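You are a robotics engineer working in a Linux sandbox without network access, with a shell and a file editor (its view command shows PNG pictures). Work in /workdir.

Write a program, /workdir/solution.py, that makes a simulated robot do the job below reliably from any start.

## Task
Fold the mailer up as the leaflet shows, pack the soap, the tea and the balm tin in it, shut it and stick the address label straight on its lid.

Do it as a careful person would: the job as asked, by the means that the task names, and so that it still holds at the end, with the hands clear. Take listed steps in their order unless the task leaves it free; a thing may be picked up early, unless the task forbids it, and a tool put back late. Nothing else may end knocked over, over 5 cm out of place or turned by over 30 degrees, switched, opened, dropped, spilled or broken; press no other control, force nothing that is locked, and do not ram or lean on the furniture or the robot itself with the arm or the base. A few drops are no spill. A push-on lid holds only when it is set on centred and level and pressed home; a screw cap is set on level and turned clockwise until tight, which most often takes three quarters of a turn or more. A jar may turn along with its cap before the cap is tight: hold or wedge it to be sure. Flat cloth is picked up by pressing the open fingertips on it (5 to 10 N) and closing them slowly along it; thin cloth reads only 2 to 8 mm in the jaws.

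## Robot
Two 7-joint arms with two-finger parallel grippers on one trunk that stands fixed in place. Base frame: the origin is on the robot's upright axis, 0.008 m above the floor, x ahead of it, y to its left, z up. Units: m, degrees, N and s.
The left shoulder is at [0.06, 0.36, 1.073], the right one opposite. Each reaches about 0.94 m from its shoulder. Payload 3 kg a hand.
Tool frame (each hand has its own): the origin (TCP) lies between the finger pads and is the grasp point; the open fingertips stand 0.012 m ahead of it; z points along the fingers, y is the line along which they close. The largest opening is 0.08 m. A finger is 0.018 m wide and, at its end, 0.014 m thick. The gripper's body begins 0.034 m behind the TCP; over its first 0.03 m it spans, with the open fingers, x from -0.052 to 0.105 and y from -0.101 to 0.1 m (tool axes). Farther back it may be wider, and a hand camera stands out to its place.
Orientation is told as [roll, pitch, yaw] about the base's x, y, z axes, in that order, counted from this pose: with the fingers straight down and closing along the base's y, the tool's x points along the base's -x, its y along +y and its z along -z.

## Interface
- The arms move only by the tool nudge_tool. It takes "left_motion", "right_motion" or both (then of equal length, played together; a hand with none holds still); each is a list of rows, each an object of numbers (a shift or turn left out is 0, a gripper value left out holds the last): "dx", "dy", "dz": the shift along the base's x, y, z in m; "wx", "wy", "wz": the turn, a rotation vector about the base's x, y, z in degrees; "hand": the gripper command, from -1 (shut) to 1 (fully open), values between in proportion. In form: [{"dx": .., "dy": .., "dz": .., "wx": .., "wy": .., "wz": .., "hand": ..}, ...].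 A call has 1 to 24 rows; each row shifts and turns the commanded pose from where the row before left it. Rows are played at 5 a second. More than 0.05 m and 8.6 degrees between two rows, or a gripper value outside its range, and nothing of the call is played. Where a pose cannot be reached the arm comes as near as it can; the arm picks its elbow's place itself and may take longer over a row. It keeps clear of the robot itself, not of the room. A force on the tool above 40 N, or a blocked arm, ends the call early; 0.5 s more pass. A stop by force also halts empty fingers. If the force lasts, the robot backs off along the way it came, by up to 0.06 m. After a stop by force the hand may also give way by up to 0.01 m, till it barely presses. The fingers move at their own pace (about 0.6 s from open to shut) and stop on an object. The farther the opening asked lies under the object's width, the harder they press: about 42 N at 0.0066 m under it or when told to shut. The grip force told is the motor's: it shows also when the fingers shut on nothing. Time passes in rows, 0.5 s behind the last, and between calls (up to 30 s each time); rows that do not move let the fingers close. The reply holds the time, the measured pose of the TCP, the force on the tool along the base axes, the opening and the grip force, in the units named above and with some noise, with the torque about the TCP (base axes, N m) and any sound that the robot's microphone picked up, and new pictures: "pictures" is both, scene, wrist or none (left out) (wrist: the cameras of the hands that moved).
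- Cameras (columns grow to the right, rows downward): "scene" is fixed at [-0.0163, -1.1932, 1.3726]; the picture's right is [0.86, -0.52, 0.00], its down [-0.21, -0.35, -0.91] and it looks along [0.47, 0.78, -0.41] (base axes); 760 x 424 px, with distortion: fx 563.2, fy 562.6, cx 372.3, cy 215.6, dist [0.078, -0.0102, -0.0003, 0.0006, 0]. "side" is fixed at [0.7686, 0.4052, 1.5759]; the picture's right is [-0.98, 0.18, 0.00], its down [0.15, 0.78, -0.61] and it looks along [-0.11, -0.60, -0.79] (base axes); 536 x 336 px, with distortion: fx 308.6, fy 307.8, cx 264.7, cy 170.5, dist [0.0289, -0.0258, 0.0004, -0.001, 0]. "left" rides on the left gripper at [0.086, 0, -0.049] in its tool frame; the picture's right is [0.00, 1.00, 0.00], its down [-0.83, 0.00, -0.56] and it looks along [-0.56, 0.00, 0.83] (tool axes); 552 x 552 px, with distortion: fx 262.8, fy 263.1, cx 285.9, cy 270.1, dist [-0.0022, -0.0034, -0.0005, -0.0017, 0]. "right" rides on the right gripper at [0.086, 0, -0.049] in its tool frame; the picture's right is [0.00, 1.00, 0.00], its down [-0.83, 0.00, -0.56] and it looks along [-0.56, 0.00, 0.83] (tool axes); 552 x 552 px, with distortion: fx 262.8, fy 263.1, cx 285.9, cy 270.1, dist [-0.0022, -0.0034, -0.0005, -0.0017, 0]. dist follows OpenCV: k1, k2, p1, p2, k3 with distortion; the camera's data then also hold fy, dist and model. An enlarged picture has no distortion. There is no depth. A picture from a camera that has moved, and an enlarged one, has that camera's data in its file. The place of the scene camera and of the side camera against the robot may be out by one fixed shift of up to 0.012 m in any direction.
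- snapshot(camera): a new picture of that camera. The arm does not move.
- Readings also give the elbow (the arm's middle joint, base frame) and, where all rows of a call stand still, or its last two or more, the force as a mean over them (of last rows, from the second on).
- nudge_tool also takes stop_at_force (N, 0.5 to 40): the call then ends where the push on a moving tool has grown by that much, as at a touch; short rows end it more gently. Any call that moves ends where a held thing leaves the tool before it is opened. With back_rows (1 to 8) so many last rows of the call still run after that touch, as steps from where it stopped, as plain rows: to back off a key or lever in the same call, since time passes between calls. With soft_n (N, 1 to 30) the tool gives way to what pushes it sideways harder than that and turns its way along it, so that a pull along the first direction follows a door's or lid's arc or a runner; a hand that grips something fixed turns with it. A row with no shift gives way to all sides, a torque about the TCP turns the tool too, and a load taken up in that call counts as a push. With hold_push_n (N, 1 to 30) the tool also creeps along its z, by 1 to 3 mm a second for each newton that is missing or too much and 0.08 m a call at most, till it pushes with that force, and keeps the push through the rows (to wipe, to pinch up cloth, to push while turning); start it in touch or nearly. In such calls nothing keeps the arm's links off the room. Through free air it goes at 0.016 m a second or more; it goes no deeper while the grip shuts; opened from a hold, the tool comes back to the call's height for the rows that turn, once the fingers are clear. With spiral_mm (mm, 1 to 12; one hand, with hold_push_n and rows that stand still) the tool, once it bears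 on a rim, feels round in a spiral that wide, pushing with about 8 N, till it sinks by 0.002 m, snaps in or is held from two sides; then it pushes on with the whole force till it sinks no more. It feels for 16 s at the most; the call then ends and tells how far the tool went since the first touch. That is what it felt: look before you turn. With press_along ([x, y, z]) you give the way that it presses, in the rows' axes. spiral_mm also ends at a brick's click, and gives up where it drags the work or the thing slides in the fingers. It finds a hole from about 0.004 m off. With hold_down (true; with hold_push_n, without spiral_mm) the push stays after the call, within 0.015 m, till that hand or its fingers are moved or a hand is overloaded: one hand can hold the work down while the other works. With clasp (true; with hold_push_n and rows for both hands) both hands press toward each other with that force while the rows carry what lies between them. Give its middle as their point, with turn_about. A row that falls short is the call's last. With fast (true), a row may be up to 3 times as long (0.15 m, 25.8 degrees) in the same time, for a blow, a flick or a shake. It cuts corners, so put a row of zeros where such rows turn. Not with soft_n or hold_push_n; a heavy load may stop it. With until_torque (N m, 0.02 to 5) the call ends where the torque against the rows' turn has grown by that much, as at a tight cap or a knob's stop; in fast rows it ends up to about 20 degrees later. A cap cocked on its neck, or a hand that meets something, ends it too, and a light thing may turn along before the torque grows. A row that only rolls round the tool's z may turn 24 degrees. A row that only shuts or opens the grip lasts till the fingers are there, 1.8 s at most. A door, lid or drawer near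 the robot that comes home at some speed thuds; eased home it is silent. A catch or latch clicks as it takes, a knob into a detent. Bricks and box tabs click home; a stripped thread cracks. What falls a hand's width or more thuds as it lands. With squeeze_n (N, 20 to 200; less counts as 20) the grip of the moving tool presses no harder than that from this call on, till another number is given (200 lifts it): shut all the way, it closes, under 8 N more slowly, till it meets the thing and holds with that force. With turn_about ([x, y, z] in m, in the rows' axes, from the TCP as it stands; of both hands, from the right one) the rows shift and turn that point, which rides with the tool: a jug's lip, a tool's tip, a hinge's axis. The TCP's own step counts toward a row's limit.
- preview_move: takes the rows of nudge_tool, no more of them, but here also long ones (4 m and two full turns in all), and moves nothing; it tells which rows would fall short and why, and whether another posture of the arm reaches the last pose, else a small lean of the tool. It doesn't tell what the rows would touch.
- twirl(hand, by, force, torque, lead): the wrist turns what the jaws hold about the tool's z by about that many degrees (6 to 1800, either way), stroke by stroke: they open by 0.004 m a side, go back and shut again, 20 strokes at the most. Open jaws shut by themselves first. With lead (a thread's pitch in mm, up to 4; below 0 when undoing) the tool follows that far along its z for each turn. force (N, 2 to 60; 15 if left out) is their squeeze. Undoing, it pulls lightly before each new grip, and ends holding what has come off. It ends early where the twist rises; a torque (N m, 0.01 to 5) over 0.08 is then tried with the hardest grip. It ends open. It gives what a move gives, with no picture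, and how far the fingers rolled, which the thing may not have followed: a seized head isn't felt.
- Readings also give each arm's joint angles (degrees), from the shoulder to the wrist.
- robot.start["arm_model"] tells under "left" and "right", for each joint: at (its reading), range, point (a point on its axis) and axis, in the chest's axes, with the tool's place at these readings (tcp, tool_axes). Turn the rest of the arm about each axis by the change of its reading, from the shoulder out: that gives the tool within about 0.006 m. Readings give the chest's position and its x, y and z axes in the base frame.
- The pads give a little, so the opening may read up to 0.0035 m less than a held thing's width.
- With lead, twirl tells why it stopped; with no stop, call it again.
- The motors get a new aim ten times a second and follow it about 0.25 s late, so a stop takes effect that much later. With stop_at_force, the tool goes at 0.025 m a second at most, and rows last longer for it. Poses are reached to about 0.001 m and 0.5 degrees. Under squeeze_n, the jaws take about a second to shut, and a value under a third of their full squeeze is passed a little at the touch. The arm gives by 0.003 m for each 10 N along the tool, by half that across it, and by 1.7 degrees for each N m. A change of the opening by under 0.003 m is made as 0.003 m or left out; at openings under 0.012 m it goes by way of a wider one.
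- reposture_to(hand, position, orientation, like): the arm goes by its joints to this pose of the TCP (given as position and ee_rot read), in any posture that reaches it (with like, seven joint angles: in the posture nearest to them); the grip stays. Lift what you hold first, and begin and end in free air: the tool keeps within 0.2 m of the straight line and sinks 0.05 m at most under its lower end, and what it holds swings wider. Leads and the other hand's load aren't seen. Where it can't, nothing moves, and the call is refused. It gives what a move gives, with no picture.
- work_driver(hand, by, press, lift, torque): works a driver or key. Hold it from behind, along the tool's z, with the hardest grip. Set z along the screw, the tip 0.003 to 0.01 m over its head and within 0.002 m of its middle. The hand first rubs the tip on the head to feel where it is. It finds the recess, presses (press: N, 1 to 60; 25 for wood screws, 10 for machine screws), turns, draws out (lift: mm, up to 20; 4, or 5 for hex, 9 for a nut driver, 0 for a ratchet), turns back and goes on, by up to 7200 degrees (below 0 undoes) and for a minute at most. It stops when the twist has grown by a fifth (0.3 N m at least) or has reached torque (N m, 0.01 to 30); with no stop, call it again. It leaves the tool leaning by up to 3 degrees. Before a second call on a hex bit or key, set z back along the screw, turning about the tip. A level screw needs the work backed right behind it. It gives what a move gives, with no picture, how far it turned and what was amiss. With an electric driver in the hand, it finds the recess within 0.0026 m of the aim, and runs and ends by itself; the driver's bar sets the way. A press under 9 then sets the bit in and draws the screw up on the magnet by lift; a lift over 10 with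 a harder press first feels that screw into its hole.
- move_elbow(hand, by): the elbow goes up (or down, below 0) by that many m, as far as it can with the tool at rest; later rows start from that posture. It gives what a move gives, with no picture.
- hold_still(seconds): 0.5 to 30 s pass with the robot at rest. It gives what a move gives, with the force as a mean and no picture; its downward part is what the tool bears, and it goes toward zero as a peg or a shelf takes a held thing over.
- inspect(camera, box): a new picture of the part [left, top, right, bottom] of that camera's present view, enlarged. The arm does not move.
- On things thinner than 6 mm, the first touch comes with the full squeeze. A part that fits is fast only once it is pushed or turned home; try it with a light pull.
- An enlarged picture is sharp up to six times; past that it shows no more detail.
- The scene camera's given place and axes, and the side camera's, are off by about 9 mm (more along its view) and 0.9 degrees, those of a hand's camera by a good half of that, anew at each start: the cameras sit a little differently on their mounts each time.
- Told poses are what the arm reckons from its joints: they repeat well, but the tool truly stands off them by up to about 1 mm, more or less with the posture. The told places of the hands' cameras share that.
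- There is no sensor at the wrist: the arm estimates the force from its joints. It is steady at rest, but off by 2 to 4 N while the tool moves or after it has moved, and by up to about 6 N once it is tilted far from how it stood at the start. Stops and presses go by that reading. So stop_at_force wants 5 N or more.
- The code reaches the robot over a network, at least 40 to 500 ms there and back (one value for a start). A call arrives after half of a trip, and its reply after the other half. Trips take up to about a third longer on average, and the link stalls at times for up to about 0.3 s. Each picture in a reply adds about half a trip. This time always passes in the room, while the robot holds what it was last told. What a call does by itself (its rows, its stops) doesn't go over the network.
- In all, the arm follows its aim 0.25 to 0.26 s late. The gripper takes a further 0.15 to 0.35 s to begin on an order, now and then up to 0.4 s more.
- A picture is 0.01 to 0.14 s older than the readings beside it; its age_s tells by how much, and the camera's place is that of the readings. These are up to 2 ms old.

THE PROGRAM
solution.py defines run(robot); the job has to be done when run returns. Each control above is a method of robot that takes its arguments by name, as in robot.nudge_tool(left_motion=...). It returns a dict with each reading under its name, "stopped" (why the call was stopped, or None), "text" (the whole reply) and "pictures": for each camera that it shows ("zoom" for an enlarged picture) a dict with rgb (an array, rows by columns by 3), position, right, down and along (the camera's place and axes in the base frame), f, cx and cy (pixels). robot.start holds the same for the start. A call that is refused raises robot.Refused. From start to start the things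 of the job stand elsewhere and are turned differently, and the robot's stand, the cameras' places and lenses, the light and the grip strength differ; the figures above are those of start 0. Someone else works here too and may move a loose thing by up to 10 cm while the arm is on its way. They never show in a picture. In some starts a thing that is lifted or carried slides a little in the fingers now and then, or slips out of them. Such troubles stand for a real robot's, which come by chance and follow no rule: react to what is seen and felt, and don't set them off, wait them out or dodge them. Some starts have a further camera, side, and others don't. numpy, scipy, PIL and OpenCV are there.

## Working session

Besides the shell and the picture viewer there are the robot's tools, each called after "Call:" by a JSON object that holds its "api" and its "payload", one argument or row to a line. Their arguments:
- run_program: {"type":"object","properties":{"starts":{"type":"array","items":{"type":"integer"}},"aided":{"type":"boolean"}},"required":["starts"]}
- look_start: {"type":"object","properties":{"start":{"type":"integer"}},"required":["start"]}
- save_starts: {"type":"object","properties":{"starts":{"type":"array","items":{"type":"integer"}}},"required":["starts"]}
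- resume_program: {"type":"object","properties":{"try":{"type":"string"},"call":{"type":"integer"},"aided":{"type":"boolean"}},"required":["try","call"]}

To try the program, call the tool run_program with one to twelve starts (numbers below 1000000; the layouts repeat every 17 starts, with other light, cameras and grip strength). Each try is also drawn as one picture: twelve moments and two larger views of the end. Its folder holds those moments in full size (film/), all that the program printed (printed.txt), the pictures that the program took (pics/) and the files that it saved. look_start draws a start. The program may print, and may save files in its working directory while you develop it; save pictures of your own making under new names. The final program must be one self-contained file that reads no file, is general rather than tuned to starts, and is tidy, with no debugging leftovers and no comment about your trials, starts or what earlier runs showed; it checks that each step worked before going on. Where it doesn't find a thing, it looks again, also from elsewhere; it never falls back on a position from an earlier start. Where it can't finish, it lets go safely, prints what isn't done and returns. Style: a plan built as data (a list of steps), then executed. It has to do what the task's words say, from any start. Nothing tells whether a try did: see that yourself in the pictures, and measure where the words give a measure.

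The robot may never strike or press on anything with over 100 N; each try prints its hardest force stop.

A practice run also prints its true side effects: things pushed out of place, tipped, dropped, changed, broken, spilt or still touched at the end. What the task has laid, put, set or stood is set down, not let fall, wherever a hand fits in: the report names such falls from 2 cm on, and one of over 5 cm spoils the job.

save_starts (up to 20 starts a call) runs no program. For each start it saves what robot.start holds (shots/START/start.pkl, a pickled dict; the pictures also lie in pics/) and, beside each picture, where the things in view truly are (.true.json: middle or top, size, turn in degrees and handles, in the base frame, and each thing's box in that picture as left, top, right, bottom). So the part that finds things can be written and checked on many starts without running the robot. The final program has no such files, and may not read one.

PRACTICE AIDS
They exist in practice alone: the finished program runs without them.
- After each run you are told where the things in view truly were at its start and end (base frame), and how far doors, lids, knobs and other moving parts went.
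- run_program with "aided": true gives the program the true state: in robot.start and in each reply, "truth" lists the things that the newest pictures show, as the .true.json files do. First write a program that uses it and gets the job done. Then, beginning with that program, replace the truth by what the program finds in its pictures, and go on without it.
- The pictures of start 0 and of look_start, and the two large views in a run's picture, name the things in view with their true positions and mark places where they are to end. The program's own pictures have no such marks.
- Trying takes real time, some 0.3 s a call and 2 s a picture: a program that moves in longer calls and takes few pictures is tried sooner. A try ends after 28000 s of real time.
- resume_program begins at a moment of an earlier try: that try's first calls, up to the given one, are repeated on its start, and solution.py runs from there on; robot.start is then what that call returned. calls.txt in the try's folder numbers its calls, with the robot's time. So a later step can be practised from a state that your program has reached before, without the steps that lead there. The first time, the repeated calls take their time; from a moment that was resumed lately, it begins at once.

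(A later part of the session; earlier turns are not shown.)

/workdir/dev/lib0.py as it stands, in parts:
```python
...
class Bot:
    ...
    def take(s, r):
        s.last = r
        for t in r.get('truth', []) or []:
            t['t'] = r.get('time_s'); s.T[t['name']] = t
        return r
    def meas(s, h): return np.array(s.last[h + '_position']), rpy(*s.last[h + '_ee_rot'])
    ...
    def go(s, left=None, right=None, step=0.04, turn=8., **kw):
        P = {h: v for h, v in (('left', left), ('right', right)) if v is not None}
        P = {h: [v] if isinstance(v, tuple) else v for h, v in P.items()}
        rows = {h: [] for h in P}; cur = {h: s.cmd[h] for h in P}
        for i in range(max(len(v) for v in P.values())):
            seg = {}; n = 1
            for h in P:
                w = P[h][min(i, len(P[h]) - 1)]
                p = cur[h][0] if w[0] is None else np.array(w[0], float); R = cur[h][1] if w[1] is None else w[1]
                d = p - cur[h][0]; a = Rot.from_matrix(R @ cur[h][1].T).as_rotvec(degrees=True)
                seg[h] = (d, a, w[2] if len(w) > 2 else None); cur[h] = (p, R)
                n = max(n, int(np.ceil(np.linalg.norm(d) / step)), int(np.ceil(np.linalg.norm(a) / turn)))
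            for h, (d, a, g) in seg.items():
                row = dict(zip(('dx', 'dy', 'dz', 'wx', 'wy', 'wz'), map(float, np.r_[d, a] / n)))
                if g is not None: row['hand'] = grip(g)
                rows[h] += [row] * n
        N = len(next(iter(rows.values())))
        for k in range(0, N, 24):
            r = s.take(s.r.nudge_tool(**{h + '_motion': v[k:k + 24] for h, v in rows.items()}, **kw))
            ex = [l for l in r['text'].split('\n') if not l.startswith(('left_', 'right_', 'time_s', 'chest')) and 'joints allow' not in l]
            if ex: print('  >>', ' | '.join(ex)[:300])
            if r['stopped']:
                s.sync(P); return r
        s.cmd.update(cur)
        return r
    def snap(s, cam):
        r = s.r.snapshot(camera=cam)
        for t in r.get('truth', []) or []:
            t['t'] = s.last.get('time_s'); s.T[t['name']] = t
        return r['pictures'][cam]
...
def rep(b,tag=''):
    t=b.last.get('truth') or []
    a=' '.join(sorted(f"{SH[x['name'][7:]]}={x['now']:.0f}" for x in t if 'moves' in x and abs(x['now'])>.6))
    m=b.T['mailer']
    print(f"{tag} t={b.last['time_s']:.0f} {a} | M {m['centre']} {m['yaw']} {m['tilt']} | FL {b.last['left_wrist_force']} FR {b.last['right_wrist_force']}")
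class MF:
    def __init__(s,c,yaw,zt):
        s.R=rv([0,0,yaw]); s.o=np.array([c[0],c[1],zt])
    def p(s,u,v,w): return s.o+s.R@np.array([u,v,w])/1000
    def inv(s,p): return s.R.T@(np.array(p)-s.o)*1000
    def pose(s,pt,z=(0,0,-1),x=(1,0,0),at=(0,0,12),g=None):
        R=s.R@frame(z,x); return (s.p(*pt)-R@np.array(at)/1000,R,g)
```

```bash
cd /workdir; python3 - <<'E'
s=open('dev/lib0.py').read()
i=s.index("    print(f\"{tag} t=");j=s.index("class MF")
s=s[:i]+'''    f=lambda h:','.join(f'{x:.0f}' for x in b.last[h+'_wrist_force'])
    q=b.M.inv(m['centre'])
    print(f"{tag}: {a} |{q[0]:.0f},{q[1]:.0f},{q[2]:.0f} {m['yaw']:.0f} {m['tilt']}|{f('left')}|{f('right')}")
'''+s[j:]
s=s.replace("[:300]","[:110]")
open('dev/lib0.py','w').write(s)
E
cat dev/lib0.py - > solution.py <<'E'
def run(robot):
    b=Bot(robot)
    M=b.M=MF([.606,-.031],-90.7,.7463)
    L=lambda *p,**k:M.pose(p,x=(-1,0,0),**k)
    Rr=lambda *p,**k:M.pose(p,x=(1,0,0),**k)
    b.go(left=L(-60,15,150,g=0.04),right=Rr(70,-130,150,g=0))
    b.go(left=L(-60,15,8),right=Rr(70,-130,8))
    b.go(left=L(-60,15,-5),right=Rr(70,-130,1),step=.002); rep(b,'press L')
    def arc(a,r,t=0):
        a=np.radians(a);t=np.radians(t); return Rr(70,-52.5-r*np.cos(a),0.0+r*np.sin(a),at=(0,-14,12),z=(0,np.sin(t),-np.cos(t)))
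    for r in (55,53,52,51):
        b.go(right=arc(0,r),step=.004); rep(b,f'r {r}')
    for a in (3,6,10,15,20):
        b.go(right=arc(a,51-a*.1,a*1.3),step=.004); rep(b,f'a {a}')
    b.snap('right')
    for top in (45,90,110):
        b.go(right=[arc(a,45,26) for a in range(25,top+1,5)]); rep(b,f'to {top}')
        b.go(right=[arc(a,45,26) for a in range(top,24,-5)]); rep(b,f'back')
        b.take(robot.hold_still(seconds=5)); rep(b,'wait')
    b.take(robot.hold_still(seconds=30)); rep(b,'wait')
    b.snap('right')
E
```

```text
(no output)
```

Call:
{"api": "run_program", "payload": {
  "starts": [1],
  "aided": true
}}

```text
start 1: the program ran to its end; ended at 84 s after 24 calls; force stops 0; side effects: order box is still touched; picture: runs/006_start1/film.png
truly, at the start (base frame, m): mailer middle [0.606, -0.031, 0.748], turned -91.0 degrees; soap middle [0.709, 0.263, 0.757], turned -150.0 degrees; mailer inside top [0.61, -0.031, 0.749], turned -91.0 degrees; tea middle [0.624, 0.271, 0.757], turned -8.0 degrees; balm tin middle [0.58, -0.352, 0.757], turned -156.0 degrees; address label middle [0.864, -0.393, 0.821], turned -107.0 degrees; mailer right inner wall middle [0.604, -0.223, 0.748], turned to 0.0 degrees (shut 90.0, open 0.0); mailer right wall top middle [0.604, -0.193, 0.748], turned to 0.0 degrees (shut 90.0, open 0.0); mailer right outer wall middle [0.605, -0.162, 0.748], turned to -0.0 degrees (shut 90.0, open 0.0); mailer right front ear middle [0.526, -0.153, 0.748], turned to -0.0 degrees (shut 90.0, open 0.0); mailer left inner wall middle [0.608, 0.161, 0.748], turned to 0.0 degrees (shut 90.0, open 0.0); mailer left wall top middle [0.608, 0.131, 0.748], turned to 0.0 degrees (shut 90.0, open 0.0); mailer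 right back ear middle [0.683, -0.155, 0.748], turned to 0.0 degrees (shut 90.0, open 0.0); mailer left back ear middle [0.686, 0.091, 0.748], turned to 0.0 degrees (shut 90.0, open 0.0); mailer left outer wall middle [0.608, 0.1, 0.748], turned to -0.0 degrees (shut 90.0, open 0.0); mailer left lid wing middle [0.767, 0.079, 0.748], turned to 0.0 degrees (shut 90.0, open 0.0)
truly, at the end (base frame, m): mailer middle [0.608, -0.032, 0.748], turned -90.0 degrees; soap middle [0.709, 0.263, 0.757], turned -150.0 degrees; mailer inside top [0.612, -0.032, 0.749], turned -90.0 degrees; tea middle [0.624, 0.271, 0.757], turned -8.0 degrees; balm tin middle [0.58, -0.352, 0.757], turned -156.0 degrees; address label middle [0.864, -0.393, 0.821], turned -107.0 degrees; mailer right front ear middle [0.529, -0.154, 0.748], turned to -0.0 degrees (shut 90.0, open 0.0); mailer left outer wall middle [0.609, 0.099, 0.748], turned to 0.0 degrees (shut 90.0, open 0.0); mailer front wall middle [0.529, -0.031, 0.748], turned to 1.0 degrees (shut 90.0, open 0.0); mailer back wall middle [0.688, -0.032, 0.748], turned to 0.0 degrees (shut 90.0, open 0.0); mailer left back ear middle [0.687, 0.091, 0.748], turned to 0.0 degrees (shut 90.0, open 0.0); mailer left wall top middle [0.609, 0.13, 0.748], turned to -0.0 degrees (shut 90.0, open 0.0); mailer left front ear middle [0.53, 0.091, 0.748], turned to -0.0 degrees (shut 90.0, open 0.0); mailer right outer wall middle [0.608, -0.163, 0.748], turned to 0.0 degrees (shut 90.0, open 0.0); mailer left inner wall middle [0.609, 0.16, 0.748], turned to -0.0 degrees (shut 90.0, open 0.0); mailer right wall top middle [0.608, -0.194, 0.748], turned to -0.0 degrees (shut 90.0, open 0.0)
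truly, parts that move: mailer right inner wall turns from 90 (shut) to 0 (open) degrees: 0 at the start, 0 to 0 on the way, 0 at the end; mailer right wall top turns from 90 (shut) to 0 (open) degrees: 0 at the start, 0 to 0 on the way, -0 at the end; mailer right outer wall turns from 90 (shut) to 0 (open) degrees: -0 at the start, -0 to -0 on the way, 0 at the end; mailer right front ear turns from 90 (shut) to 0 (open) degrees: -0 at the start, -0 to -0 on the way, -0 at the end; mailer left inner wall turns from 90 (shut) to 0 (open) degrees: 0 at the start, 0 to 0 on the way, -0 at the end; mailer left wall top turns from 90 (shut) to 0 (open) degrees: 0 at the start, 0 to 0 on the way, -0 at the end; mailer right back ear turns from 90 (shut) to 0 (open) degrees: 0 at the start, 0 to 0 on the way, 0 at the end; mailer left back ear turns from 90 (shut) to 0 (open) degrees: 0 at the start, 0 to 0 on the way, 0 at the end
press L:  |0,0,2 -91 0|-4,4,16|-3,-0,-3
r 55:  |0,0,2 -91 0|-4,4,16|-4,-0,2
r 53:  |0,0,2 -91 0|-4,4,16|-7,-1,4
r 52:  |0,0,2 -91 0|-4,4,16|-7,-0,4
r 51:  |-0,1,2 -91 0|-3,4,16|-8,0,4
a 3: F=2 |-0,2,2 -90 0|-4,4,17|-4,-2,-1
a 6: F=1 |1,2,2 -90 0|-3,3,16|-3,2,-2
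a 10: F=1 |1,2,2 -90 0|-1,2,14|-2,3,-2
a 15: F=1 |1,2,2 -90 0|-3,3,16|-1,2,-2
a 20: F=1 |1,2,2 -90 0|-2,2,16|-3,3,-2
to 45: F=1 |1,2,2 -90 0|-1,2,15|-2,3,-4
back: F=1 |1,2,2 -90 0|-2,2,16|-2,2,-3
wait: F=1 |1,2,2 -90 0|-2,2,16|-2,2,-3
to 90: F=1 |1,2,2 -90 0|-2,2,16|-2,4,-4
back: F=1 |1,2,2 -90 0|-2,2,16|-0,2,-1
wait: F=1 |1,2,2 -90 0|-2,2,16|-0,2,-1
to 110: F=1 |1,2,2 -90 0|-1,2,15|-3,3,-3
back: F=1 |1,2,2 -90 0|-1,2,15|-2,4,-2
wait: F=1 |1,2,2 -90 0|-2,2,16|-2,4,-2
wait: F=1 |1,2,2 -90 0|-1,2,15|-2,4,-2
```

```bash
cd /workdir; cat dev/lib0.py - > solution.py <<'E'
def run(robot):
    b=Bot(robot)
    M=b.M=MF([.606,-.031],-90.7,.7463)
    L=lambda *p,**k:M.pose(p,x=(-1,0,0),**k)
    Rr=lambda *p,**k:M.pose(p,x=(1,0,0),**k)
    def arc(a,r,t=4,dz=0):
        a=np.radians(a);t=np.radians(t); return Rr(70,-52.5-r*np.cos(a),1.2+dz+r*np.sin(a),at=(0,40,12),z=(0,np.sin(t),-np.cos(t)),g=.08)
    b.go(left=L(-60,15,150,g=0.04),right=arc(0,60,dz=150))
    b.go(left=L(-60,15,8),right=arc(0,60,dz=8))
    b.go(left=L(-60,15,-7),right=arc(0,60),step=.002); rep(b,'press L')
    for r in (55,53,52):
        b.go(right=arc(0,r),step=.004); rep(b,f'r {r}'); print(M.inv(b.meas('left')[0]),M.inv(b.meas('right')[0]))
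    for a in (3,6,10,15,20):
        b.go(right=arc(a,52-a*.2,4+a*1.1),step=.004); rep(b,f'a {a}')
    b.snap('right')
    if b.T['mailer front wall']['now']<5: return
    for top in (45,90,110):
        b.go(right=[arc(a,45,26) for a in range(25,top+1,5)]); rep(b,f'to {top}')
        b.go(right=[arc(a,45,26) for a in range(top,24,-5)]); rep(b,f'back')
        b.take(robot.hold_still(seconds=5)); rep(b,'wait')
    b.take(robot.hold_still(seconds=30)); rep(b,'wait')
    b.snap('right')
E
```

```text
(no output)
```

Call:
{"api": "run_program", "payload": {
  "starts": [1],
  "aided": true
}}

```text
start 1: the program ran to its end; ended at 17 s after 12 calls; force stops 0; side effects: order box is still touched; picture: runs/007_start1/film.png
truly, at the start (base frame, m): mailer middle [0.606, -0.031, 0.748], turned -91.0 degrees; soap middle [0.709, 0.263, 0.757], turned -150.0 degrees; mailer inside top [0.61, -0.031, 0.749], turned -91.0 degrees; tea middle [0.624, 0.271, 0.757], turned -8.0 degrees; balm tin middle [0.58, -0.352, 0.757], turned -156.0 degrees; address label middle [0.864, -0.393, 0.821], turned -107.0 degrees; mailer right inner wall middle [0.604, -0.223, 0.748], turned to 0.0 degrees (shut 90.0, open 0.0); mailer right wall top middle [0.604, -0.193, 0.748], turned to 0.0 degrees (shut 90.0, open 0.0); mailer right outer wall middle [0.605, -0.162, 0.748], turned to -0.0 degrees (shut 90.0, open 0.0); mailer right front ear middle [0.526, -0.153, 0.748], turned to -0.0 degrees (shut 90.0, open 0.0); mailer left inner wall middle [0.608, 0.161, 0.748], turned to 0.0 degrees (shut 90.0, open 0.0); mailer left wall top middle [0.608, 0.131, 0.748], turned to 0.0 degrees (shut 90.0, open 0.0); mailer right back ear middle [0.683, -0.155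, 0.748], turned to 0.0 degrees (shut 90.0, open 0.0); mailer left back ear middle [0.686, 0.091, 0.748], turned to 0.0 degrees (shut 90.0, open 0.0); mailer left outer wall middle [0.608, 0.1, 0.748], turned to -0.0 degrees (shut 90.0, open 0.0); mailer left lid wing middle [0.767, 0.079, 0.748], turned to 0.0 degrees (shut 90.0, open 0.0)
truly, at the end (base frame, m): mailer middle [0.608, -0.032, 0.748], turned -90.0 degrees; soap middle [0.709, 0.263, 0.757], turned -150.0 degrees; mailer inside top [0.612, -0.032, 0.749], turned -90.0 degrees; tea middle [0.624, 0.271, 0.757], turned -8.0 degrees; balm tin middle [0.58, -0.352, 0.757], turned -156.0 degrees; address label middle [0.864, -0.393, 0.821], turned -107.0 degrees; mailer right front ear middle [0.529, -0.154, 0.748], turned to 0.0 degrees (shut 90.0, open 0.0); mailer left outer wall middle [0.609, 0.099, 0.748], turned to 0.0 degrees (shut 90.0, open 0.0); mailer front wall middle [0.528, -0.031, 0.748], turned to 0.0 degrees (shut 90.0, open 0.0); mailer back wall middle [0.688, -0.032, 0.748], turned to 0.0 degrees (shut 90.0, open 0.0); mailer left back ear middle [0.687, 0.091, 0.748], turned to 0.0 degrees (shut 90.0, open 0.0); mailer left wall top middle [0.609, 0.13, 0.748], turned to -0.0 degrees (shut 90.0, open 0.0); mailer right outer wall middle [0.607, -0.163, 0.748], turned to 0.0 degrees (shut 90.0, open 0.0); mailer left front ear middle [0.53, 0.091, 0.748], turned to 0.0 degrees (shut 90.0, open 0.0); mailer right wall top middle [0.607, -0.194, 0.748], turned to -0.0 degrees (shut 90.0, open 0.0); mailer left inner wall middle [0.609, 0.16, 0.748], turned to -0.0 degrees (shut 90.0, open 0.0)
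truly, parts that move: mailer right inner wall turns from 90 (shut) to 0 (open) degrees: 0 at the start, 0 to 0 on the way, 0 at the end; mailer right wall top turns from 90 (shut) to 0 (open) degrees: 0 at the start, 0 to 0 on the way, -0 at the end; mailer right outer wall turns from 90 (shut) to 0 (open) degrees: -0 at the start, -0 to -0 on the way, 0 at the end; mailer right front ear turns from 90 (shut) to 0 (open) degrees: -0 at the start, -0 to -0 on the way, 0 at the end; mailer left inner wall turns from 90 (shut) to 0 (open) degrees: 0 at the start, 0 to 0 on the way, -0 at the end; mailer left wall top turns from 90 (shut) to 0 (open) degrees: 0 at the start, 0 to 0 on the way, -0 at the end; mailer right back ear turns from 90 (shut) to 0 (open) degrees: 0 at the start, 0 to 0 on the way, 0 at the end; mailer left back ear turns from 90 (shut) to 0 (open) degrees: 0 at the start, 0 to 0 on the way, 0 at the end
press L:  |0,0,2 -91 0|-5,4,21|-2,1,-3
r 55:  |0,0,2 -91 0|-5,4,21|-3,0,-1
[-60.3995  15.9633  14.8   ] [ 69.3379 -68.158   16.    ]
r 53:  |-0,1,2 -91 0|-5,4,20|-5,0,-1
[-60.3032  16.2645  14.9   ] [ 69.3232 -66.9581  16.3   ]
r 52:  |-0,1,2 -90 0|-4,4,20|-6,-0,-1
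[-60.2057  16.4657  14.9   ] [ 69.1171 -66.4606  16.5   ]
a 3:  |1,2,2 -90 0|-2,2,19|-1,1,-1
a 6:  |1,2,2 -90 0|-3,3,20|-1,1,-1
a 10:  |1,2,2 -90 0|-2,2,19|-0,2,-2
a 15:  |1,2,2 -90 0|-3,3,20|-2,3,-3
a 20:  |1,2,2 -90 0|-3,2,20|-3,2,-3
```

```bash
cd /workdir; cat dev/lib0.py - > solution.py <<'E'
def run(robot):
    b=Bot(robot)
    M=b.M=MF([.606,-.031],-90.7,.7463)
    L=lambda *p,**k:M.pose(p,x=(-1,0,0),**k)
    b.go(left=L(-30,0,150,g=0.04),right=M.pose((250,0,150),g=0))
    b.go(left=L(-30,0,8))
    b.go(left=L(-30,0,-7),step=.002); rep(b,'press L')
    for name,x,at,g,t0 in (('xside',(1,0,0),(-9,0,12),0,0),('outer',(0,-1,0),(0,14,12),0,0),('pad',(0,-1,0),(0,-40,12),.08,3),('corner',(1,-1,0),(-8.5,13.5,12),0,0)):
        def P(u,w,t=t0):
            t=np.radians(t); return M.pose((u,0,w+14*np.sin(np.radians(t0))),x=x,at=at,g=g,z=(-np.sin(t),0,-np.cos(t)))
        for ov in (3,6):
            b.go(right=[P(230,30),P(222,5)]); b.go(right=P(222,0),step=.002)
            b.go(right=P(216.7-ov,0),step=.002); rep(b,f'{name} {ov} push')
            b.go(right=P(216.7-ov-1,8),step=.004); rep(b,' lift')
            b.take(robot.hold_still(seconds=2)); rep(b,' wait')
            b.go(right=P(230,8)); 
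            b.go(right=[P(230,30),P(205,30),P(205,3)],step=.02); b.go(right=P(205,30))
E
```

```text
(no output)
```

Call:
{"api": "run_program", "payload": {
  "starts": [1],
  "aided": true
}}

```text
start 1: the program ran to its end; ended at 111 s after 67 calls; force stops 1, the hardest at 40 N; side effects: order box is still touched; picture: runs/008_start1/film.png
truly, at the start (base frame, m): mailer middle [0.606, -0.031, 0.748], turned -91.0 degrees; soap middle [0.709, 0.263, 0.757], turned -150.0 degrees; mailer inside top [0.61, -0.031, 0.749], turned -91.0 degrees; tea middle [0.624, 0.271, 0.757], turned -8.0 degrees; balm tin middle [0.58, -0.352, 0.757], turned -156.0 degrees; address label middle [0.864, -0.393, 0.821], turned -107.0 degrees; mailer right inner wall middle [0.604, -0.223, 0.748], turned to 0.0 degrees (shut 90.0, open 0.0); mailer right wall top middle [0.604, -0.193, 0.748], turned to 0.0 degrees (shut 90.0, open 0.0); mailer right outer wall middle [0.605, -0.162, 0.748], turned to -0.0 degrees (shut 90.0, open 0.0); mailer right front ear middle [0.526, -0.153, 0.748], turned to -0.0 degrees (shut 90.0, open 0.0); mailer left inner wall middle [0.608, 0.161, 0.748], turned to 0.0 degrees (shut 90.0, open 0.0); mailer left wall top middle [0.608, 0.131, 0.748], turned to 0.0 degrees (shut 90.0, open 0.0); mailer right back ear middle [0.683, -0.155, 0.748], turned to 0.0 degrees (shut 90.0, open 0.0); mailer left back ear middle [0.686, 0.091, 0.748], turned to 0.0 degrees (shut 90.0, open 0.0); mailer left outer wall middle [0.608, 0.1, 0.748], turned to -0.0 degrees (shut 90.0, open 0.0); mailer left lid wing middle [0.767, 0.079, 0.748], turned to 0.0 degrees (shut 90.0, open 0.0)
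truly, at the end (base frame, m): mailer middle [0.613, -0.022, 0.748], turned -91.0 degrees; soap middle [0.709, 0.263, 0.757], turned -150.0 degrees; mailer inside top [0.617, -0.023, 0.749], turned -91.0 degrees; tea middle [0.624, 0.271, 0.757], turned -8.0 degrees; balm tin middle [0.58, -0.352, 0.757], turned -156.0 degrees; address label middle [0.864, -0.393, 0.821], turned -107.0 degrees; mailer right inner wall middle [0.609, -0.215, 0.748], turned to -0.0 degrees (shut 90.0, open 0.0); mailer right wall top middle [0.61, -0.184, 0.748], turned to 0.0 degrees (shut 90.0, open 0.0); mailer front wall middle [0.533, -0.021, 0.748], turned to 0.0 degrees (shut 90.0, open 0.0); mailer back wall middle [0.693, -0.024, 0.748], turned to 0.0 degrees (shut 90.0, open 0.0); mailer right outer wall middle [0.61, -0.153, 0.748], turned to 0.0 degrees (shut 90.0, open 0.0); mailer left outer wall middle [0.615, 0.109, 0.748], turned to 0.0 degrees (shut 90.0, open 0.0); mailer left front ear middle [0.536, 0.102, 0.748], turned to 0.0 degrees (shut 90.0, open 0.0); mailer left back ear middle [0.693, 0.099, 0.748], turned to 0.0 degrees (shut 90.0, open 0.0); mailer right front ear middle [0.532, -0.144, 0.748], turned to 0.0 degrees (shut 90.0, open 0.0); mailer right back ear middle [0.689, -0.147, 0.748], turned to 0.0 degrees (shut 90.0, open 0.0)
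truly, parts that move: mailer right inner wall turns from 90 (shut) to 0 (open) degrees: 0 at the start, 0 to 0.8 on the way, -0 at the end; mailer right wall top turns from 90 (shut) to 0 (open) degrees: 0 at the start, -0.1 to 1.1 on the way, 0 at the end; mailer right outer wall turns from 90 (shut) to 0 (open) degrees: -0 at the start, -0 to 3.1 on the way, 0 at the end; mailer right front ear turns from 90 (shut) to 0 (open) degrees: -0 at the start, -0 to -0 on the way, 0 at the end; mailer left inner wall turns from 90 (shut) to 0 (open) degrees: 0 at the start, 0 to 0 on the way, -0 at the end; mailer left wall top turns from 90 (shut) to 0 (open) degrees: 0 at the start, 0 to 0 on the way, -0 at the end; mailer right back ear turns from 90 (shut) to 0 (open) degrees: 0 at the start, 0 to 0 on the way, 0 at the end; mailer left back ear turns from 90 (shut) to 0 (open) degrees: 0 at the start, 0 to 0 on the way, 0 at the end
hardest at 40 N
  >> stops so far: 1, the hardest at 40 N
  >> stops so far: 1, the hardest at 40 N
  >> stops so far: 1, the hardest at 40 N
outer 3 push:  |-5,2,2 -91 0|-1,1,2|-3,-0,-0
  >> stops so far: 1, the hardest at 40 N
 lift:  |-5,2,2 -91 0|-0,1,1|-2,-1,-2
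 wait:  |-5,2,2 -91 0|-0,1,2|-2,-1,-1
  >> stops so far: 1, the hardest at 40 N
  >> stops so far: 1, the hardest at 40 N
  >> stops so far: 1, the hardest at 40 N
  >> stops so far: 1, the hardest at 40 N
  >> stops so far: 1, the hardest at 40 N
  >> stops so far: 1, the hardest at 40 N
outer 6 push:  |-8,3,2 -91 0|-1,2,3|-1,-0,-2
  >> stops so far: 1, the hardest at 40 N
 lift: RO=1 |-9,4,2 -91 0|-0,1,2|-0,-1,-2
 wait: RO=1 |-9,4,2 -91 0|-1,1,2|-0,-1,-2
  >> stops so far: 1, the hardest at 40 N
  >> stops so far: 1, the hardest at 40 N
  >> stops so far: 1, the hardest at 40 N
  >> stops so far: 1, the hardest at 40 N
  >> stops so far: 1, the hardest at 40 N
  >> stops so far: 1, the hardest at 40 N
pad 3 push:  |-8,4,2 -91 0|0,1,2|-4,0,-2
  >> stops so far: 1, the hardest at 40 N
 lift:  |-8,4,2 -91 0|0,1,2|-2,1,-1
 wait:  |-8,4,2 -91 0|0,2,3|-2,1,-1
  >> stops so far: 1, the hardest at 40 N
  >> stops so far: 1, the hardest at 40 N
  >> stops so far: 1, the hardest at 40 N
  >> stops so far: 1, the hardest at 40 N
  >> stops so far: 1, the hardest at 40 N
  >> stops so far: 1, the hardest at 40 N
pad 6 push:  |-8,5,2 -91 0|0,-0,2|-1,-0,-2
  >> stops so far: 1, the hardest at 40 N
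 lift:  |-8,5,2 -91 0|1,0,2|-1,0,-3
 wait:  |-8,5,2 -91 0|0,0,3|-1,0,-3
  >> stops so far: 1, the hardest at 40 N
  >> stops so far: 1, the hardest at 40 N
  >> stops so far: 1, the hardest at 40 N
  >> stops so far: 1, the hardest at 40 N
  >> stops so far: 1, the hardest at 40 N
  >> stops so far: 1, the hardest at 40 N
corner 3 push:  |-8,5,2 -91 0|1,0,2|-2,-3,1
  >> stops so far: 1, the hardest at 40 N
 lift:  |-8,5,2 -91 0|1,0,2|-3,0,-3
 wait:  |-8,5,2 -91 0|1,0,2|-3,1,-3
  >> stops so far: 1, the hardest at 40 N
  >> stops so far: 1, the hardest at 40 N
  >> stops so far: 1, the hardest at 40 N
  >> stops so far: 1, the hardest at 40 N
  >> stops so far: 1, the hardest at 40 N
  >> stops so far: 1, the hardest at 40 N
corner 6 push:  |-8,6,2 -91 0|1,0,2|-4,-4,1
  >> stops so far: 1, the hardest at 40 N
 lift: RO=1 |-9,6,2 -91 0|1,0,2|-4,-1,-2
 wait: RO=1 |-9,6,2 -91 0|1,0,2|-4,-1,-2
  >> stops so far: 1, the hardest at 40 N
  >> stops so far: 1, the hardest at 40 N
  >> stops so far: 1, the hardest at 40 N
```

```bash
cd /workdir; grep -v "stops so far: 1, the hardest at 40 N$" runs/008_start1/printed.txt | head -12; sed -i "s/and 'joints allow' not in l/and 'joints allow' not in l and 'stops so far' not in l/" dev/lib0.py solution.py; sed -i 's/b.go(left=L(-30,0,-7),step=.002)/b.go(left=L(-30,0,-4),step=.001)/; s/P(205,3)\]/P(205,5)]/' solution.py
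```

```text
press L:  |-0,1,2 -91 0|-6,5,21|-2,-0,-2
xside 3 push:  |-0,1,2 -91 0|-5,5,21|-3,-10,1
 lift: RO=3 |-1,1,2 -91 0|-6,6,22|-3,-9,-2
 wait: RO=3 |-1,1,2 -91 0|-6,6,22|-3,-9,-2
xside 6 push:  |-1,1,2 -91 0|-4,6,20|-4,-14,2
 lift: RO=3 RT=1 |-3,2,2 -91 0|-4,8,21|-4,-12,-2
 wait: RO=3 RT=1 |-3,2,2 -91 0|-4,8,21|-4,-12,-2
  >> stops so far: 1, the hardest at 40 N | stopped in row 6 (right hand): the force on the tool passed its limit a
outer 3 push:  |-5,2,2 -91 0|-1,1,2|-3,-0,-0
 lift:  |-5,2,2 -91 0|-0,1,1|-2,-1,-2
 wait:  |-5,2,2 -91 0|-0,1,2|-2,-1,-1
outer 6 push:  |-8,3,2 -91 0|-1,2,3|-1,-0,-2
```

Call:
{"api": "run_program", "payload": {
  "starts": [1],
  "aided": true
}}

```text
start 1: the program ran to its end; ended at 113 s after 67 calls; force stops 0; side effects: order box is still touched; picture: runs/009_start1/film.png
truly, at the start (base frame, m): mailer middle [0.606, -0.031, 0.748], turned -91.0 degrees; soap middle [0.709, 0.263, 0.757], turned -150.0 degrees; mailer inside top [0.61, -0.031, 0.749], turned -91.0 degrees; tea middle [0.624, 0.271, 0.757], turned -8.0 degrees; balm tin middle [0.58, -0.352, 0.757], turned -156.0 degrees; address label middle [0.864, -0.393, 0.821], turned -107.0 degrees; mailer right inner wall middle [0.604, -0.223, 0.748], turned to 0.0 degrees (shut 90.0, open 0.0); mailer right wall top middle [0.604, -0.193, 0.748], turned to 0.0 degrees (shut 90.0, open 0.0); mailer right outer wall middle [0.605, -0.162, 0.748], turned to -0.0 degrees (shut 90.0, open 0.0); mailer right front ear middle [0.526, -0.153, 0.748], turned to -0.0 degrees (shut 90.0, open 0.0); mailer left inner wall middle [0.608, 0.161, 0.748], turned to 0.0 degrees (shut 90.0, open 0.0); mailer left wall top middle [0.608, 0.131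, 0.748], turned to 0.0 degrees (shut 90.0, open 0.0); mailer right back ear middle [0.683, -0.155, 0.748], turned to 0.0 degrees (shut 90.0, open 0.0); mailer left back ear middle [0.686, 0.091, 0.748], turned to 0.0 degrees (shut 90.0, open 0.0); mailer left outer wall middle [0.608, 0.1, 0.748], turned to -0.0 degrees (shut 90.0, open 0.0); mailer left lid wing middle [0.767, 0.079, 0.748], turned to 0.0 degrees (shut 90.0, open 0.0)
truly, at the end (base frame, m): mailer middle [0.607, -0.026, 0.748], turned -90.0 degrees; soap middle [0.709, 0.263, 0.757], turned -150.0 degrees; mailer inside top [0.611, -0.026, 0.749], turned -90.0 degrees; tea middle [0.624, 0.271, 0.757], turned -8.0 degrees; balm tin middle [0.599, -0.409, 0.757], turned -154.0 degrees; address label middle [0.864, -0.393, 0.821], turned -107.0 degrees; mailer right inner wall middle [0.606, -0.218, 0.748], turned to 0.6 degrees (shut 90.0, open 0.0); mailer right wall top middle [0.606, -0.188, 0.748], turned to 0.5 degrees (shut 90.0, open 0.0); mailer back wall middle [0.687, -0.027, 0.748], turned to -0.0 degrees (shut 90.0, open 0.0); mailer front wall middle [0.528, -0.026, 0.748], turned to 0.0 degrees (shut 90.0, open 0.0); mailer right outer wall middle [0.606, -0.157, 0.748], turned to -0.0 degrees (shut 90.0, open 0.0); mailer left outer wall middle [0.608, 0.105, 0.748], turned to 0.0 degrees (shut 90.0, open 0.0); mailer left back ear middle [0.687, 0.096, 0.748], turned to 0.0 degrees (shut 90.0, open 0.0); mailer left front ear middle [0.53, 0.097, 0.748], turned to 0.0 degrees (shut 90.0, open 0.0); mailer right back ear middle [0.685, -0.15, 0.748], turned to 0.0 degrees (shut 90.0, open 0.0); mailer right front ear middle [0.528, -0.148, 0.748], turned to 0.0 degrees (shut 90.0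, open 0.0)
truly, parts that move: mailer right inner wall turns from 90 (shut) to 0 (open) degrees: 0 at the start, 0 to 1.9 on the way, 0.6 at the end; mailer right wall top turns from 90 (shut) to 0 (open) degrees: 0 at the start, 0 to 2 on the way, 0.5 at the end; mailer right outer wall turns from 90 (shut) to 0 (open) degrees: -0 at the start, -0 to 3.2 on the way, -0 at the end; mailer right front ear turns from 90 (shut) to 0 (open) degrees: -0 at the start, -0 to -0 on the way, 0 at the end; mailer left inner wall turns from 90 (shut) to 0 (open) degrees: 0 at the start, 0 to 0 on the way, -0 at the end; mailer left wall top turns from 90 (shut) to 0 (open) degrees: 0 at the start, 0 to 0 on the way, -0 at the end; mailer right back ear turns from 90 (shut) to 0 (open) degrees: 0 at the start, 0 to 0 on the way, 0 at the end; mailer left back ear turns from 90 (shut) to 0 (open) degrees: 0 at the start, 0 to 0 on the way, 0 at the end
press L:  |0,0,2 -91 0|-2,4,13|-2,-0,-2
xside 3 push:  |-1,1,2 -91 0|-2,5,14|-1,-8,2
 lift: RO=3 RT=1 |-2,1,2 -91 0|-1,6,14|0,-7,-2
 wait: RO=3 RT=1 |-2,1,2 -91 0|-1,6,14|-0,-7,-2
xside 6 push: RT=1 |-4,1,2 -91 0|-1,6,13|-2,-10,-1
 lift: RI=1 RO=3 RT=2 |-4,1,2 -91 0|-2,5,13|-2,-8,-2
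 wait: RI=1 RO=3 RT=2 |-5,1,2 -91 0|-2,6,14|-2,-8,-2
outer 3 push: RI=1 RT=1 |-4,1,2 -91 0|-1,4,13|-4,-2,1
 lift: RI=1 RO=3 RT=2 |-4,1,2 -91 0|-1,4,13|-3,-3,-1
 wait: RI=1 RO=3 RT=2 |-4,1,2 -91 0|-1,4,13|-3,-3,-1
outer 6 push:  |-4,1,2 -91 0|-1,3,13|-2,-7,5
 lift: RI=2 RO=1 RT=2 |-4,1,2 -91 0|-1,4,13|-3,-7,-2
 wait: RI=2 RO=1 RT=2 |-4,1,2 -91 0|-1,4,13|-2,-7,-1
pad 3 push:  |-4,1,2 -91 0|-1,3,13|-4,-5,1
 lift: RI=1 RO=3 RT=1 |-4,1,2 -91 0|-1,3,13|-1,-6,-2
 wait: RI=1 RO=3 RT=1 |-4,1,2 -91 0|-1,3,13|-1,-6,-2
pad 6 push:  |-4,1,2 -91 0|-1,3,13|-2,-7,2
 lift: RI=1 RO=3 RT=1 |-5,1,2 -90 0|-1,4,14|0,-4,-2
 wait: RI=1 RO=3 RT=1 |-5,1,2 -90 0|-1,4,13|0,-4,-2
corner 3 push: RI=1 |-5,1,2 -90 0|-0,4,13|-4,-3,0
 lift: RI=1 RO=3 RT=1 |-5,1,2 -90 0|-0,4,13|-4,-2,-2
 wait: RI=1 RO=3 RT=1 |-5,1,2 -90 0|-1,4,13|-4,-2,-2
corner 6 push:  |-5,1,2 -90 0|-0,4,13|-4,-9,3
 lift: RI=2 RO=2 RT=2 |-5,1,2 -90 0|-0,4,13|-2,-6,-2
 wait: RI=2 RO=2 RT=2 |-5,1,2 -90 0|-0,4,13|-2,-6,-2
```

```bash
cd /workdir; cat dev/lib0.py - > solution.py <<'E'
def run(robot):
    b=Bot(robot)
    M=b.M=MF([.606,-.031],-90.7,.7463)
    L=lambda *p,**k:M.pose(p,x=(-1,0,0),**k)
    Rr=lambda *p,**k:M.pose(p,x=(1,0,0),**k)
    b.go(left=L(-55,0,150,g=0.06),right=Rr(60,-130,150,g=0))
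    b.go(left=L(-55,0,8),right=Rr(60,-130,8))
    b.go(left=L(-55,0,-6),right=Rr(60,-130,1),step=.002); rep(b,'press L')
    def arc(a,r,t=0):
        a=np.radians(a);t=np.radians(t); return Rr(60,-52.5-r*np.cos(a),0.0+r*np.sin(a),at=(0,-14,12),z=(0,np.sin(t),-np.cos(t)))
    b.go(right=[arc(0,56),arc(0,47)],step=.004); rep(b,f'push')
    b.go(right=[arc(a,47) for a in (5,10)]); rep(b,'10')
    b.go(right=[arc(a,47,a-10) for a in (15,20)]); rep(b,'20')
    if b.T['mailer front wall']['now']>5:
      for top in (45,70,90,110,125):
        b.go(right=[arc(a,42,10) for a in range(25,top+1,5)]); rep(b,f'to {top}')
        b.go(right=[arc(a,42,10) for a in range(top,14,-10)]); rep(b,f'back')
      b.take(robot.hold_still(seconds=5)); rep(b,'wait')
      b.take(robot.hold_still(seconds=30)); rep(b,'wait')
    b.go(right=[Rr(60,-130,120),Rr(235,0,120),Rr(235,0,8)])
    def arc(a,r,t=0):
        a=np.radians(a);t=np.radians(t); return Rr(103.3+r*np.cos(a),0,0.0+r*np.sin(a),at=(-9,0,12),z=(-np.sin(t),0,-np.cos(t)))
    b.go(right=[arc(0,118),arc(0,108)],step=.002); rep(b,f'push')
    b.go(right=[arc(a,108,max(0,a-5)*2) for a in (5,10,15,20)]); rep(b,'20')
    b.go(right=[arc(20,90,50)]); rep(b,'under')
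    b.go(right=[arc(45,90,50)]); rep(b,'45')
    b.go(right=[arc(60,70,50)]); rep(b,'60')
    b.go(right=[arc(70,45,50)]); rep(b,'70')
    b.go(right=[arc(20,90,50)]); rep(b,'off')
    b.snap('right')
E
```

```text
(no output)
```

Call:
{"api": "run_program", "payload": {
  "starts": [1],
  "aided": true
}}

```text
start 1: the program ran to its end; ended at 26 s after 15 calls; force stops 2, the hardest at 59 N; side effects: order box is still touched; picture: runs/010_start1/film.png
truly, at the start (base frame, m): mailer middle [0.606, -0.031, 0.748], turned -91.0 degrees; soap middle [0.709, 0.263, 0.757], turned -150.0 degrees; mailer inside top [0.61, -0.031, 0.749], turned -91.0 degrees; tea middle [0.624, 0.271, 0.757], turned -8.0 degrees; balm tin middle [0.58, -0.352, 0.757], turned -156.0 degrees; address label middle [0.864, -0.393, 0.821], turned -107.0 degrees; mailer right inner wall middle [0.604, -0.223, 0.748], turned to 0.0 degrees (shut 90.0, open 0.0); mailer right wall top middle [0.604, -0.193, 0.748], turned to 0.0 degrees (shut 90.0, open 0.0); mailer right outer wall middle [0.605, -0.162, 0.748], turned to -0.0 degrees (shut 90.0, open 0.0); mailer right front ear middle [0.526, -0.153, 0.748], turned to -0.0 degrees (shut 90.0, open 0.0); mailer left inner wall middle [0.608, 0.161, 0.748], turned to 0.0 degrees (shut 90.0, open 0.0); mailer left wall top middle [0.608, 0.131, 0.748], turned to 0.0 degrees (shut 90.0, open 0.0); mailer right back ear middle [0.683, -0.155, 0.748], turned to 0.0 degrees (shut 90.0, open 0.0); mailer left back ear middle [0.686, 0.091, 0.748], turned to 0.0 degrees (shut 90.0, open 0.0); mailer left outer wall middle [0.608, 0.1, 0.748], turned to -0.0 degrees (shut 90.0, open 0.0); mailer left lid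 wing middle [0.767, 0.079, 0.748], turned to 0.0 degrees (shut 90.0, open 0.0)
truly, at the end (base frame, m): mailer middle [0.612, -0.006, 0.748], turned -91.0 degrees; soap middle [0.709, 0.263, 0.757], turned -150.0 degrees; mailer inside top [0.616, -0.006, 0.749], turned -91.0 degrees; tea middle [0.624, 0.271, 0.757], turned -8.0 degrees; balm tin middle [0.576, -0.358, 0.757], turned -164.0 degrees; address label middle [0.864, -0.393, 0.821], turned -107.0 degrees; mailer right inner wall middle [0.609, -0.189, 0.786], turned to 5.1 degrees (shut 90.0, open 0.0); mailer right wall top middle [0.609, -0.163, 0.77], turned to 5.1 degrees (shut 90.0, open 0.0); mailer front wall middle [0.533, -0.004, 0.748], turned to 0.0 degrees (shut 90.0, open 0.0); mailer right outer wall middle [0.61, -0.135, 0.758], turned to 22.1 degrees (shut 90.0, open 0.0); mailer back wall middle [0.692, -0.007, 0.748], turned to -0.0 degrees (shut 90.0, open 0.0); mailer left outer wall middle [0.615, 0.125, 0.748], turned to 0.2 degrees (shut 90.0, open 0.0); mailer left front ear middle [0.536, 0.118, 0.748], turned to 0.7 degrees (shut 90.0, open 0.0); mailer right front ear middle [0.531, -0.127, 0.748], turned to 0.0 degrees (shut 90.0, open 0.0); mailer left back ear middle [0.693, 0.115, 0.748], turned to 0.8 degrees (shut 90.0, open 0.0); mailer right back ear middle [0.689, -0.13, 0.748], turned to 0.0 degrees (shut 90.0, open 0.0)
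truly, parts that move: mailer right inner wall turns from 90 (shut) to 0 (open) degrees: 0 at the start, 0 to 13.6 on the way, 5.1 at the end; mailer right wall top turns from 90 (shut) to 0 (open) degrees: 0 at the start, 0 to 14 on the way, 5.1 at the end; mailer right outer wall turns from 90 (shut) to 0 (open) degrees: -0 at the start, -0 to 48 on the way, 22.1 at the end; mailer right front ear turns from 90 (shut) to 0 (open) degrees: -0 at the start, -0 to -0 on the way, 0 at the end; mailer left inner wall turns from 90 (shut) to 0 (open) degrees: 0 at the start, 0 to 0 on the way, -0 at the end; mailer left wall top turns from 90 (shut) to 0 (open) degrees: 0 at the start, 0 to 0 on the way, -0 at the end; mailer right back ear turns from 90 (shut) to 0 (open) degrees: 0 at the start, 0 to 0 on the way, 0 at the end; mailer left back ear turns from 90 (shut) to 0 (open) degrees: 0 at the start, 0 to 0.8 on the way, 0.8 at the end
press L:  |0,0,2 -91 0|-5,5,18|-3,-0,-4
push:  |-0,3,2 -90 0|-1,4,18|-11,-2,4
10: F=6 |-0,4,2 -89 0|-1,4,18|-6,-1,-4
20:  |-1,5,2 -89 0|1,3,17|-2,1,-2
push:  |-4,5,2 -89 0|-1,7,18|-4,-14,2
20: RI=14 RO=5 RT=14 |-7,5,2 -89 0|-3,10,20|-3,-4,-2
  >> stopped in row 3 (right hand): the force on the tool passed its limit at 59 N (the readings are from after the
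under: LBe=1 LFe=1 LO=1 RI=11 RO=13 RT=12 |-7,6,2 -90 0|2,-0,3|-4,-2,-3
45: LBe=1 LFe=1 RI=12 RO=31 RT=13 |-13,6,2 -89 0|2,2,4|-2,-0,-5
60: LBe=1 LFe=1 RI=8 RO=48 RT=9 |-15,6,2 -90 0|2,2,4|-2,-1,-4
70: LBe=1 LFe=1 RI=5 RO=48 RT=5 |-25,6,2 -91 0|1,3,4|-4,-1,-4
  >> stopped in row 2 (right hand): the force on the tool passed its limit at 40 N (the readings are from after the
off: LBe=1 LFe=1 RI=5 RO=22 RT=5 |-25,6,2 -91 0|1,1,1|-5,0,-1
```

```bash
cd /workdir; python3 -c "import matplotlib; print(matplotlib.__version__)"; cat dev/lib0.py - > solution.py <<'E'
def run(robot):
    b=Bot(robot)
    M=b.M=MF([.606,-.031],-90.7,.7463)
    L=lambda *p,**k:M.pose(p,x=(-1,1,0),z=(.2,-.2,-1),at=(9,0,12),**k)
    Rr=lambda *p,**k:M.pose(p,x=(1,-1,0),**k)
    b.go(left=L(-10,90,150,g=0.05),right=Rr(25,-130,150,g=0))
    b.go(left=L(-10,90,8),right=Rr(25,-130,8))
    b.go(left=L(-10,90,-5),right=Rr(25,-130,1),step=.002); rep(b,'press L')
    def arc(a,r,u=25):
        a=np.radians(a); return Rr(u,-52.5-r*np.cos(a),0.0+r*np.sin(a),at=(-8.5,-13.5,12))
    b.go(right=[arc(0,56),arc(0,48)],step=.004); rep(b,f'push')
    b.go(right=[arc(a,48) for a in (5,10)]); rep(b,'10')
    b.go(right=[arc(a,48-(a-10)*.4) for a in (15,20,25)]); rep(b,'25')
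    if b.T['mailer front wall']['now']>5:
      b.go(right=arc(40,38)); rep(b,'40')
      b.go(right=[arc(8,58),arc(8,58,85)]); rep(b,'off')
      b.go(left=[L(-10,90,15),L(-70,60,15),L(-70,60,6)]); b.go(left=L(-70,60,-3),step=.002)
      for top in (55,70,90,110,130,150):
        b.go(right=[arc(12,42,85)]+[arc(a,42,85) for a in range(25,top+1,5)]); rep(b,f'to {top}')
        b.go(right=[arc(a,42,85) for a in range(top,24,-10)]+[arc(10,60,85)]); rep(b,f'back')
        if top==90:
          b.take(robot.hold_still(seconds=20)); rep(b,'wait')
          b.go(right=[arc(12,42,85)]+[arc(a,42,85) for a in range(25,top+1,5)]); b.take(robot.hold_still(seconds=20)); rep(b,f'held {top}')
          b.go(right=[arc(a,42,85) for a in range(top,24,-10)]+[arc(10,60,85)]); rep(b,f'back')
      b.take(robot.hold_still(seconds=30)); rep(b,'wait')
    b.snap('right')
E
```

```text
Traceback (most recent call last):
  File "<string>", line 1, in <module>
    import matplotlib; print(matplotlib.__version__)
    ^^^^^^^^^^^^^^^^^
ModuleNotFoundError: No module named 'matplotlib'
```

Call:
{"api": "run_program", "payload": {
  "starts": [1],
  "aided": true
}}

```text
start 1: the program ran to its end; ended at 13 s after 7 calls; force stops 0; side effects: order box front is still touched; order box back is still touched; order box lid is still touched; picture: runs/011_start1/film.png
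truly, at the start (base frame, m): mailer middle [0.606, -0.031, 0.748], turned -91.0 degrees; soap middle [0.709, 0.263, 0.757], turned -150.0 degrees; mailer inside top [0.61, -0.031, 0.749], turned -91.0 degrees; tea middle [0.624, 0.271, 0.757], turned -8.0 degrees; balm tin middle [0.58, -0.352, 0.757], turned -156.0 degrees; address label middle [0.864, -0.393, 0.821], turned -107.0 degrees; mailer right inner wall middle [0.604, -0.223, 0.748], turned to 0.0 degrees (shut 90.0, open 0.0); mailer right wall top middle [0.604, -0.193, 0.748], turned to 0.0 degrees (shut 90.0, open 0.0); mailer right outer wall middle [0.605, -0.162, 0.748], turned to -0.0 degrees (shut 90.0, open 0.0); mailer right front ear middle [0.526, -0.153, 0.748], turned to -0.0 degrees (shut 90.0, open 0.0); mailer left inner wall middle [0.608, 0.161, 0.748], turned to 0.0 degrees (shut 90.0, open 0.0); mailer left wall top middle [0.608, 0.131, 0.748], turned to 0.0 degrees (shut 90.0, open 0.0); mailer right back ear middle [0.683, -0.155, 0.748], turned to 0.0 degrees (shut 90.0, open 0.0); mailer left back ear middle [0.686, 0.091, 0.748], turned to 0.0 degrees (shut 90.0, open 0.0); mailer left outer wall middle [0.608, 0.1, 0.748], turned to -0.0 degrees (shut 90.0, open 0.0); mailer left lid wing middle [0.767, 0.079, 0.748], turned to 0.0 degrees (shut 90.0, open 0.0)
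truly, at the end (base frame, m): mailer middle [0.615, -0.03, 0.752], turned -89.0 degrees; soap middle [0.709, 0.263, 0.757], turned -150.0 degrees; mailer inside top [0.619, -0.03, 0.754], turned -89.0 degrees; tea middle [0.624, 0.271, 0.757], turned -8.0 degrees; balm tin middle [0.58, -0.352, 0.757], turned -156.0 degrees; address label middle [0.864, -0.393, 0.821], turned -107.0 degrees; mailer back wall middle [0.695, -0.029, 0.748], turned to 5.2 degrees (shut 90.0, open 0.0); mailer front wall middle [0.536, -0.031, 0.76], turned to 1.2 degrees (shut 90.0, open 0.0); mailer lid middle [0.773, -0.028, 0.748], turned to 0.1 degrees (shut 90.0, open 0.0); mailer right front ear middle [0.538, -0.154, 0.76], turned to 0.0 degrees (shut 90.0, open 0.0); mailer left back ear middle [0.692, 0.093, 0.748], turned to 0.0 degrees (shut 90.0, open 0.0); mailer right back ear middle [0.695, -0.152, 0.748], turned to 0.0 degrees (shut 90.0, open 0.0); mailer left lid wing middle [0.773, 0.083, 0.748], turned to 0.0 degrees (shut 90.0, open 0.0); mailer right lid wing middle [0.775, -0.14, 0.748], turned to 0.0 degrees (shut 90.0, open 0.0); mailer left front ear middle [0.535, 0.092, 0.76], turned to 0.0 degrees (shut 90.0, open 0.0); mailer left outer wall middle [0.613, 0.101, 0.753], turned to 1.1 degrees (shut 90.0, open 0.0)
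truly, parts that move: mailer right inner wall turns from 90 (shut) to 0 (open) degrees: 0 at the start, 0 to 0 on the way, 0 at the end; mailer right wall top turns from 90 (shut) to 0 (open) degrees: 0 at the start, 0 to 0 on the way, 0 at the end; mailer right outer wall turns from 90 (shut) to 0 (open) degrees: -0 at the start, -0 to -0 on the way, -0 at the end; mailer right front ear turns from 90 (shut) to 0 (open) degrees: -0 at the start, -0 to -0 on the way, 0 at the end; mailer left inner wall turns from 90 (shut) to 0 (open) degrees: 0 at the start, 0 to 0 on the way, 0 at the end; mailer left wall top turns from 90 (shut) to 0 (open) degrees: 0 at the start, 0 to 0 on the way, 0 at the end; mailer right back ear turns from 90 (shut) to 0 (open) degrees: 0 at the start, 0 to 0 on the way, 0 at the end; mailer left back ear turns from 90 (shut) to 0 (open) degrees: 0 at the start, 0 to 0 on the way, 0 at the end
press L:  |-0,1,2 -91 0|-4,2,12|-2,0,-2
push:  |-0,3,2 -90 0|0,2,11|-9,0,1
10: B=2 |-0,4,4 -90 2|2,2,10|-8,0,-3
25: B=5 F=1 LO=1 |-1,9,6 -89 5|5,3,10|-13,-4,-2
```

```bash
cd /workdir; sed -i 's/L(-10,90,/L(-10,25,/g; s/L(-70,60,/L(-70,30,/g' solution.py
```

```text
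(no output)
```

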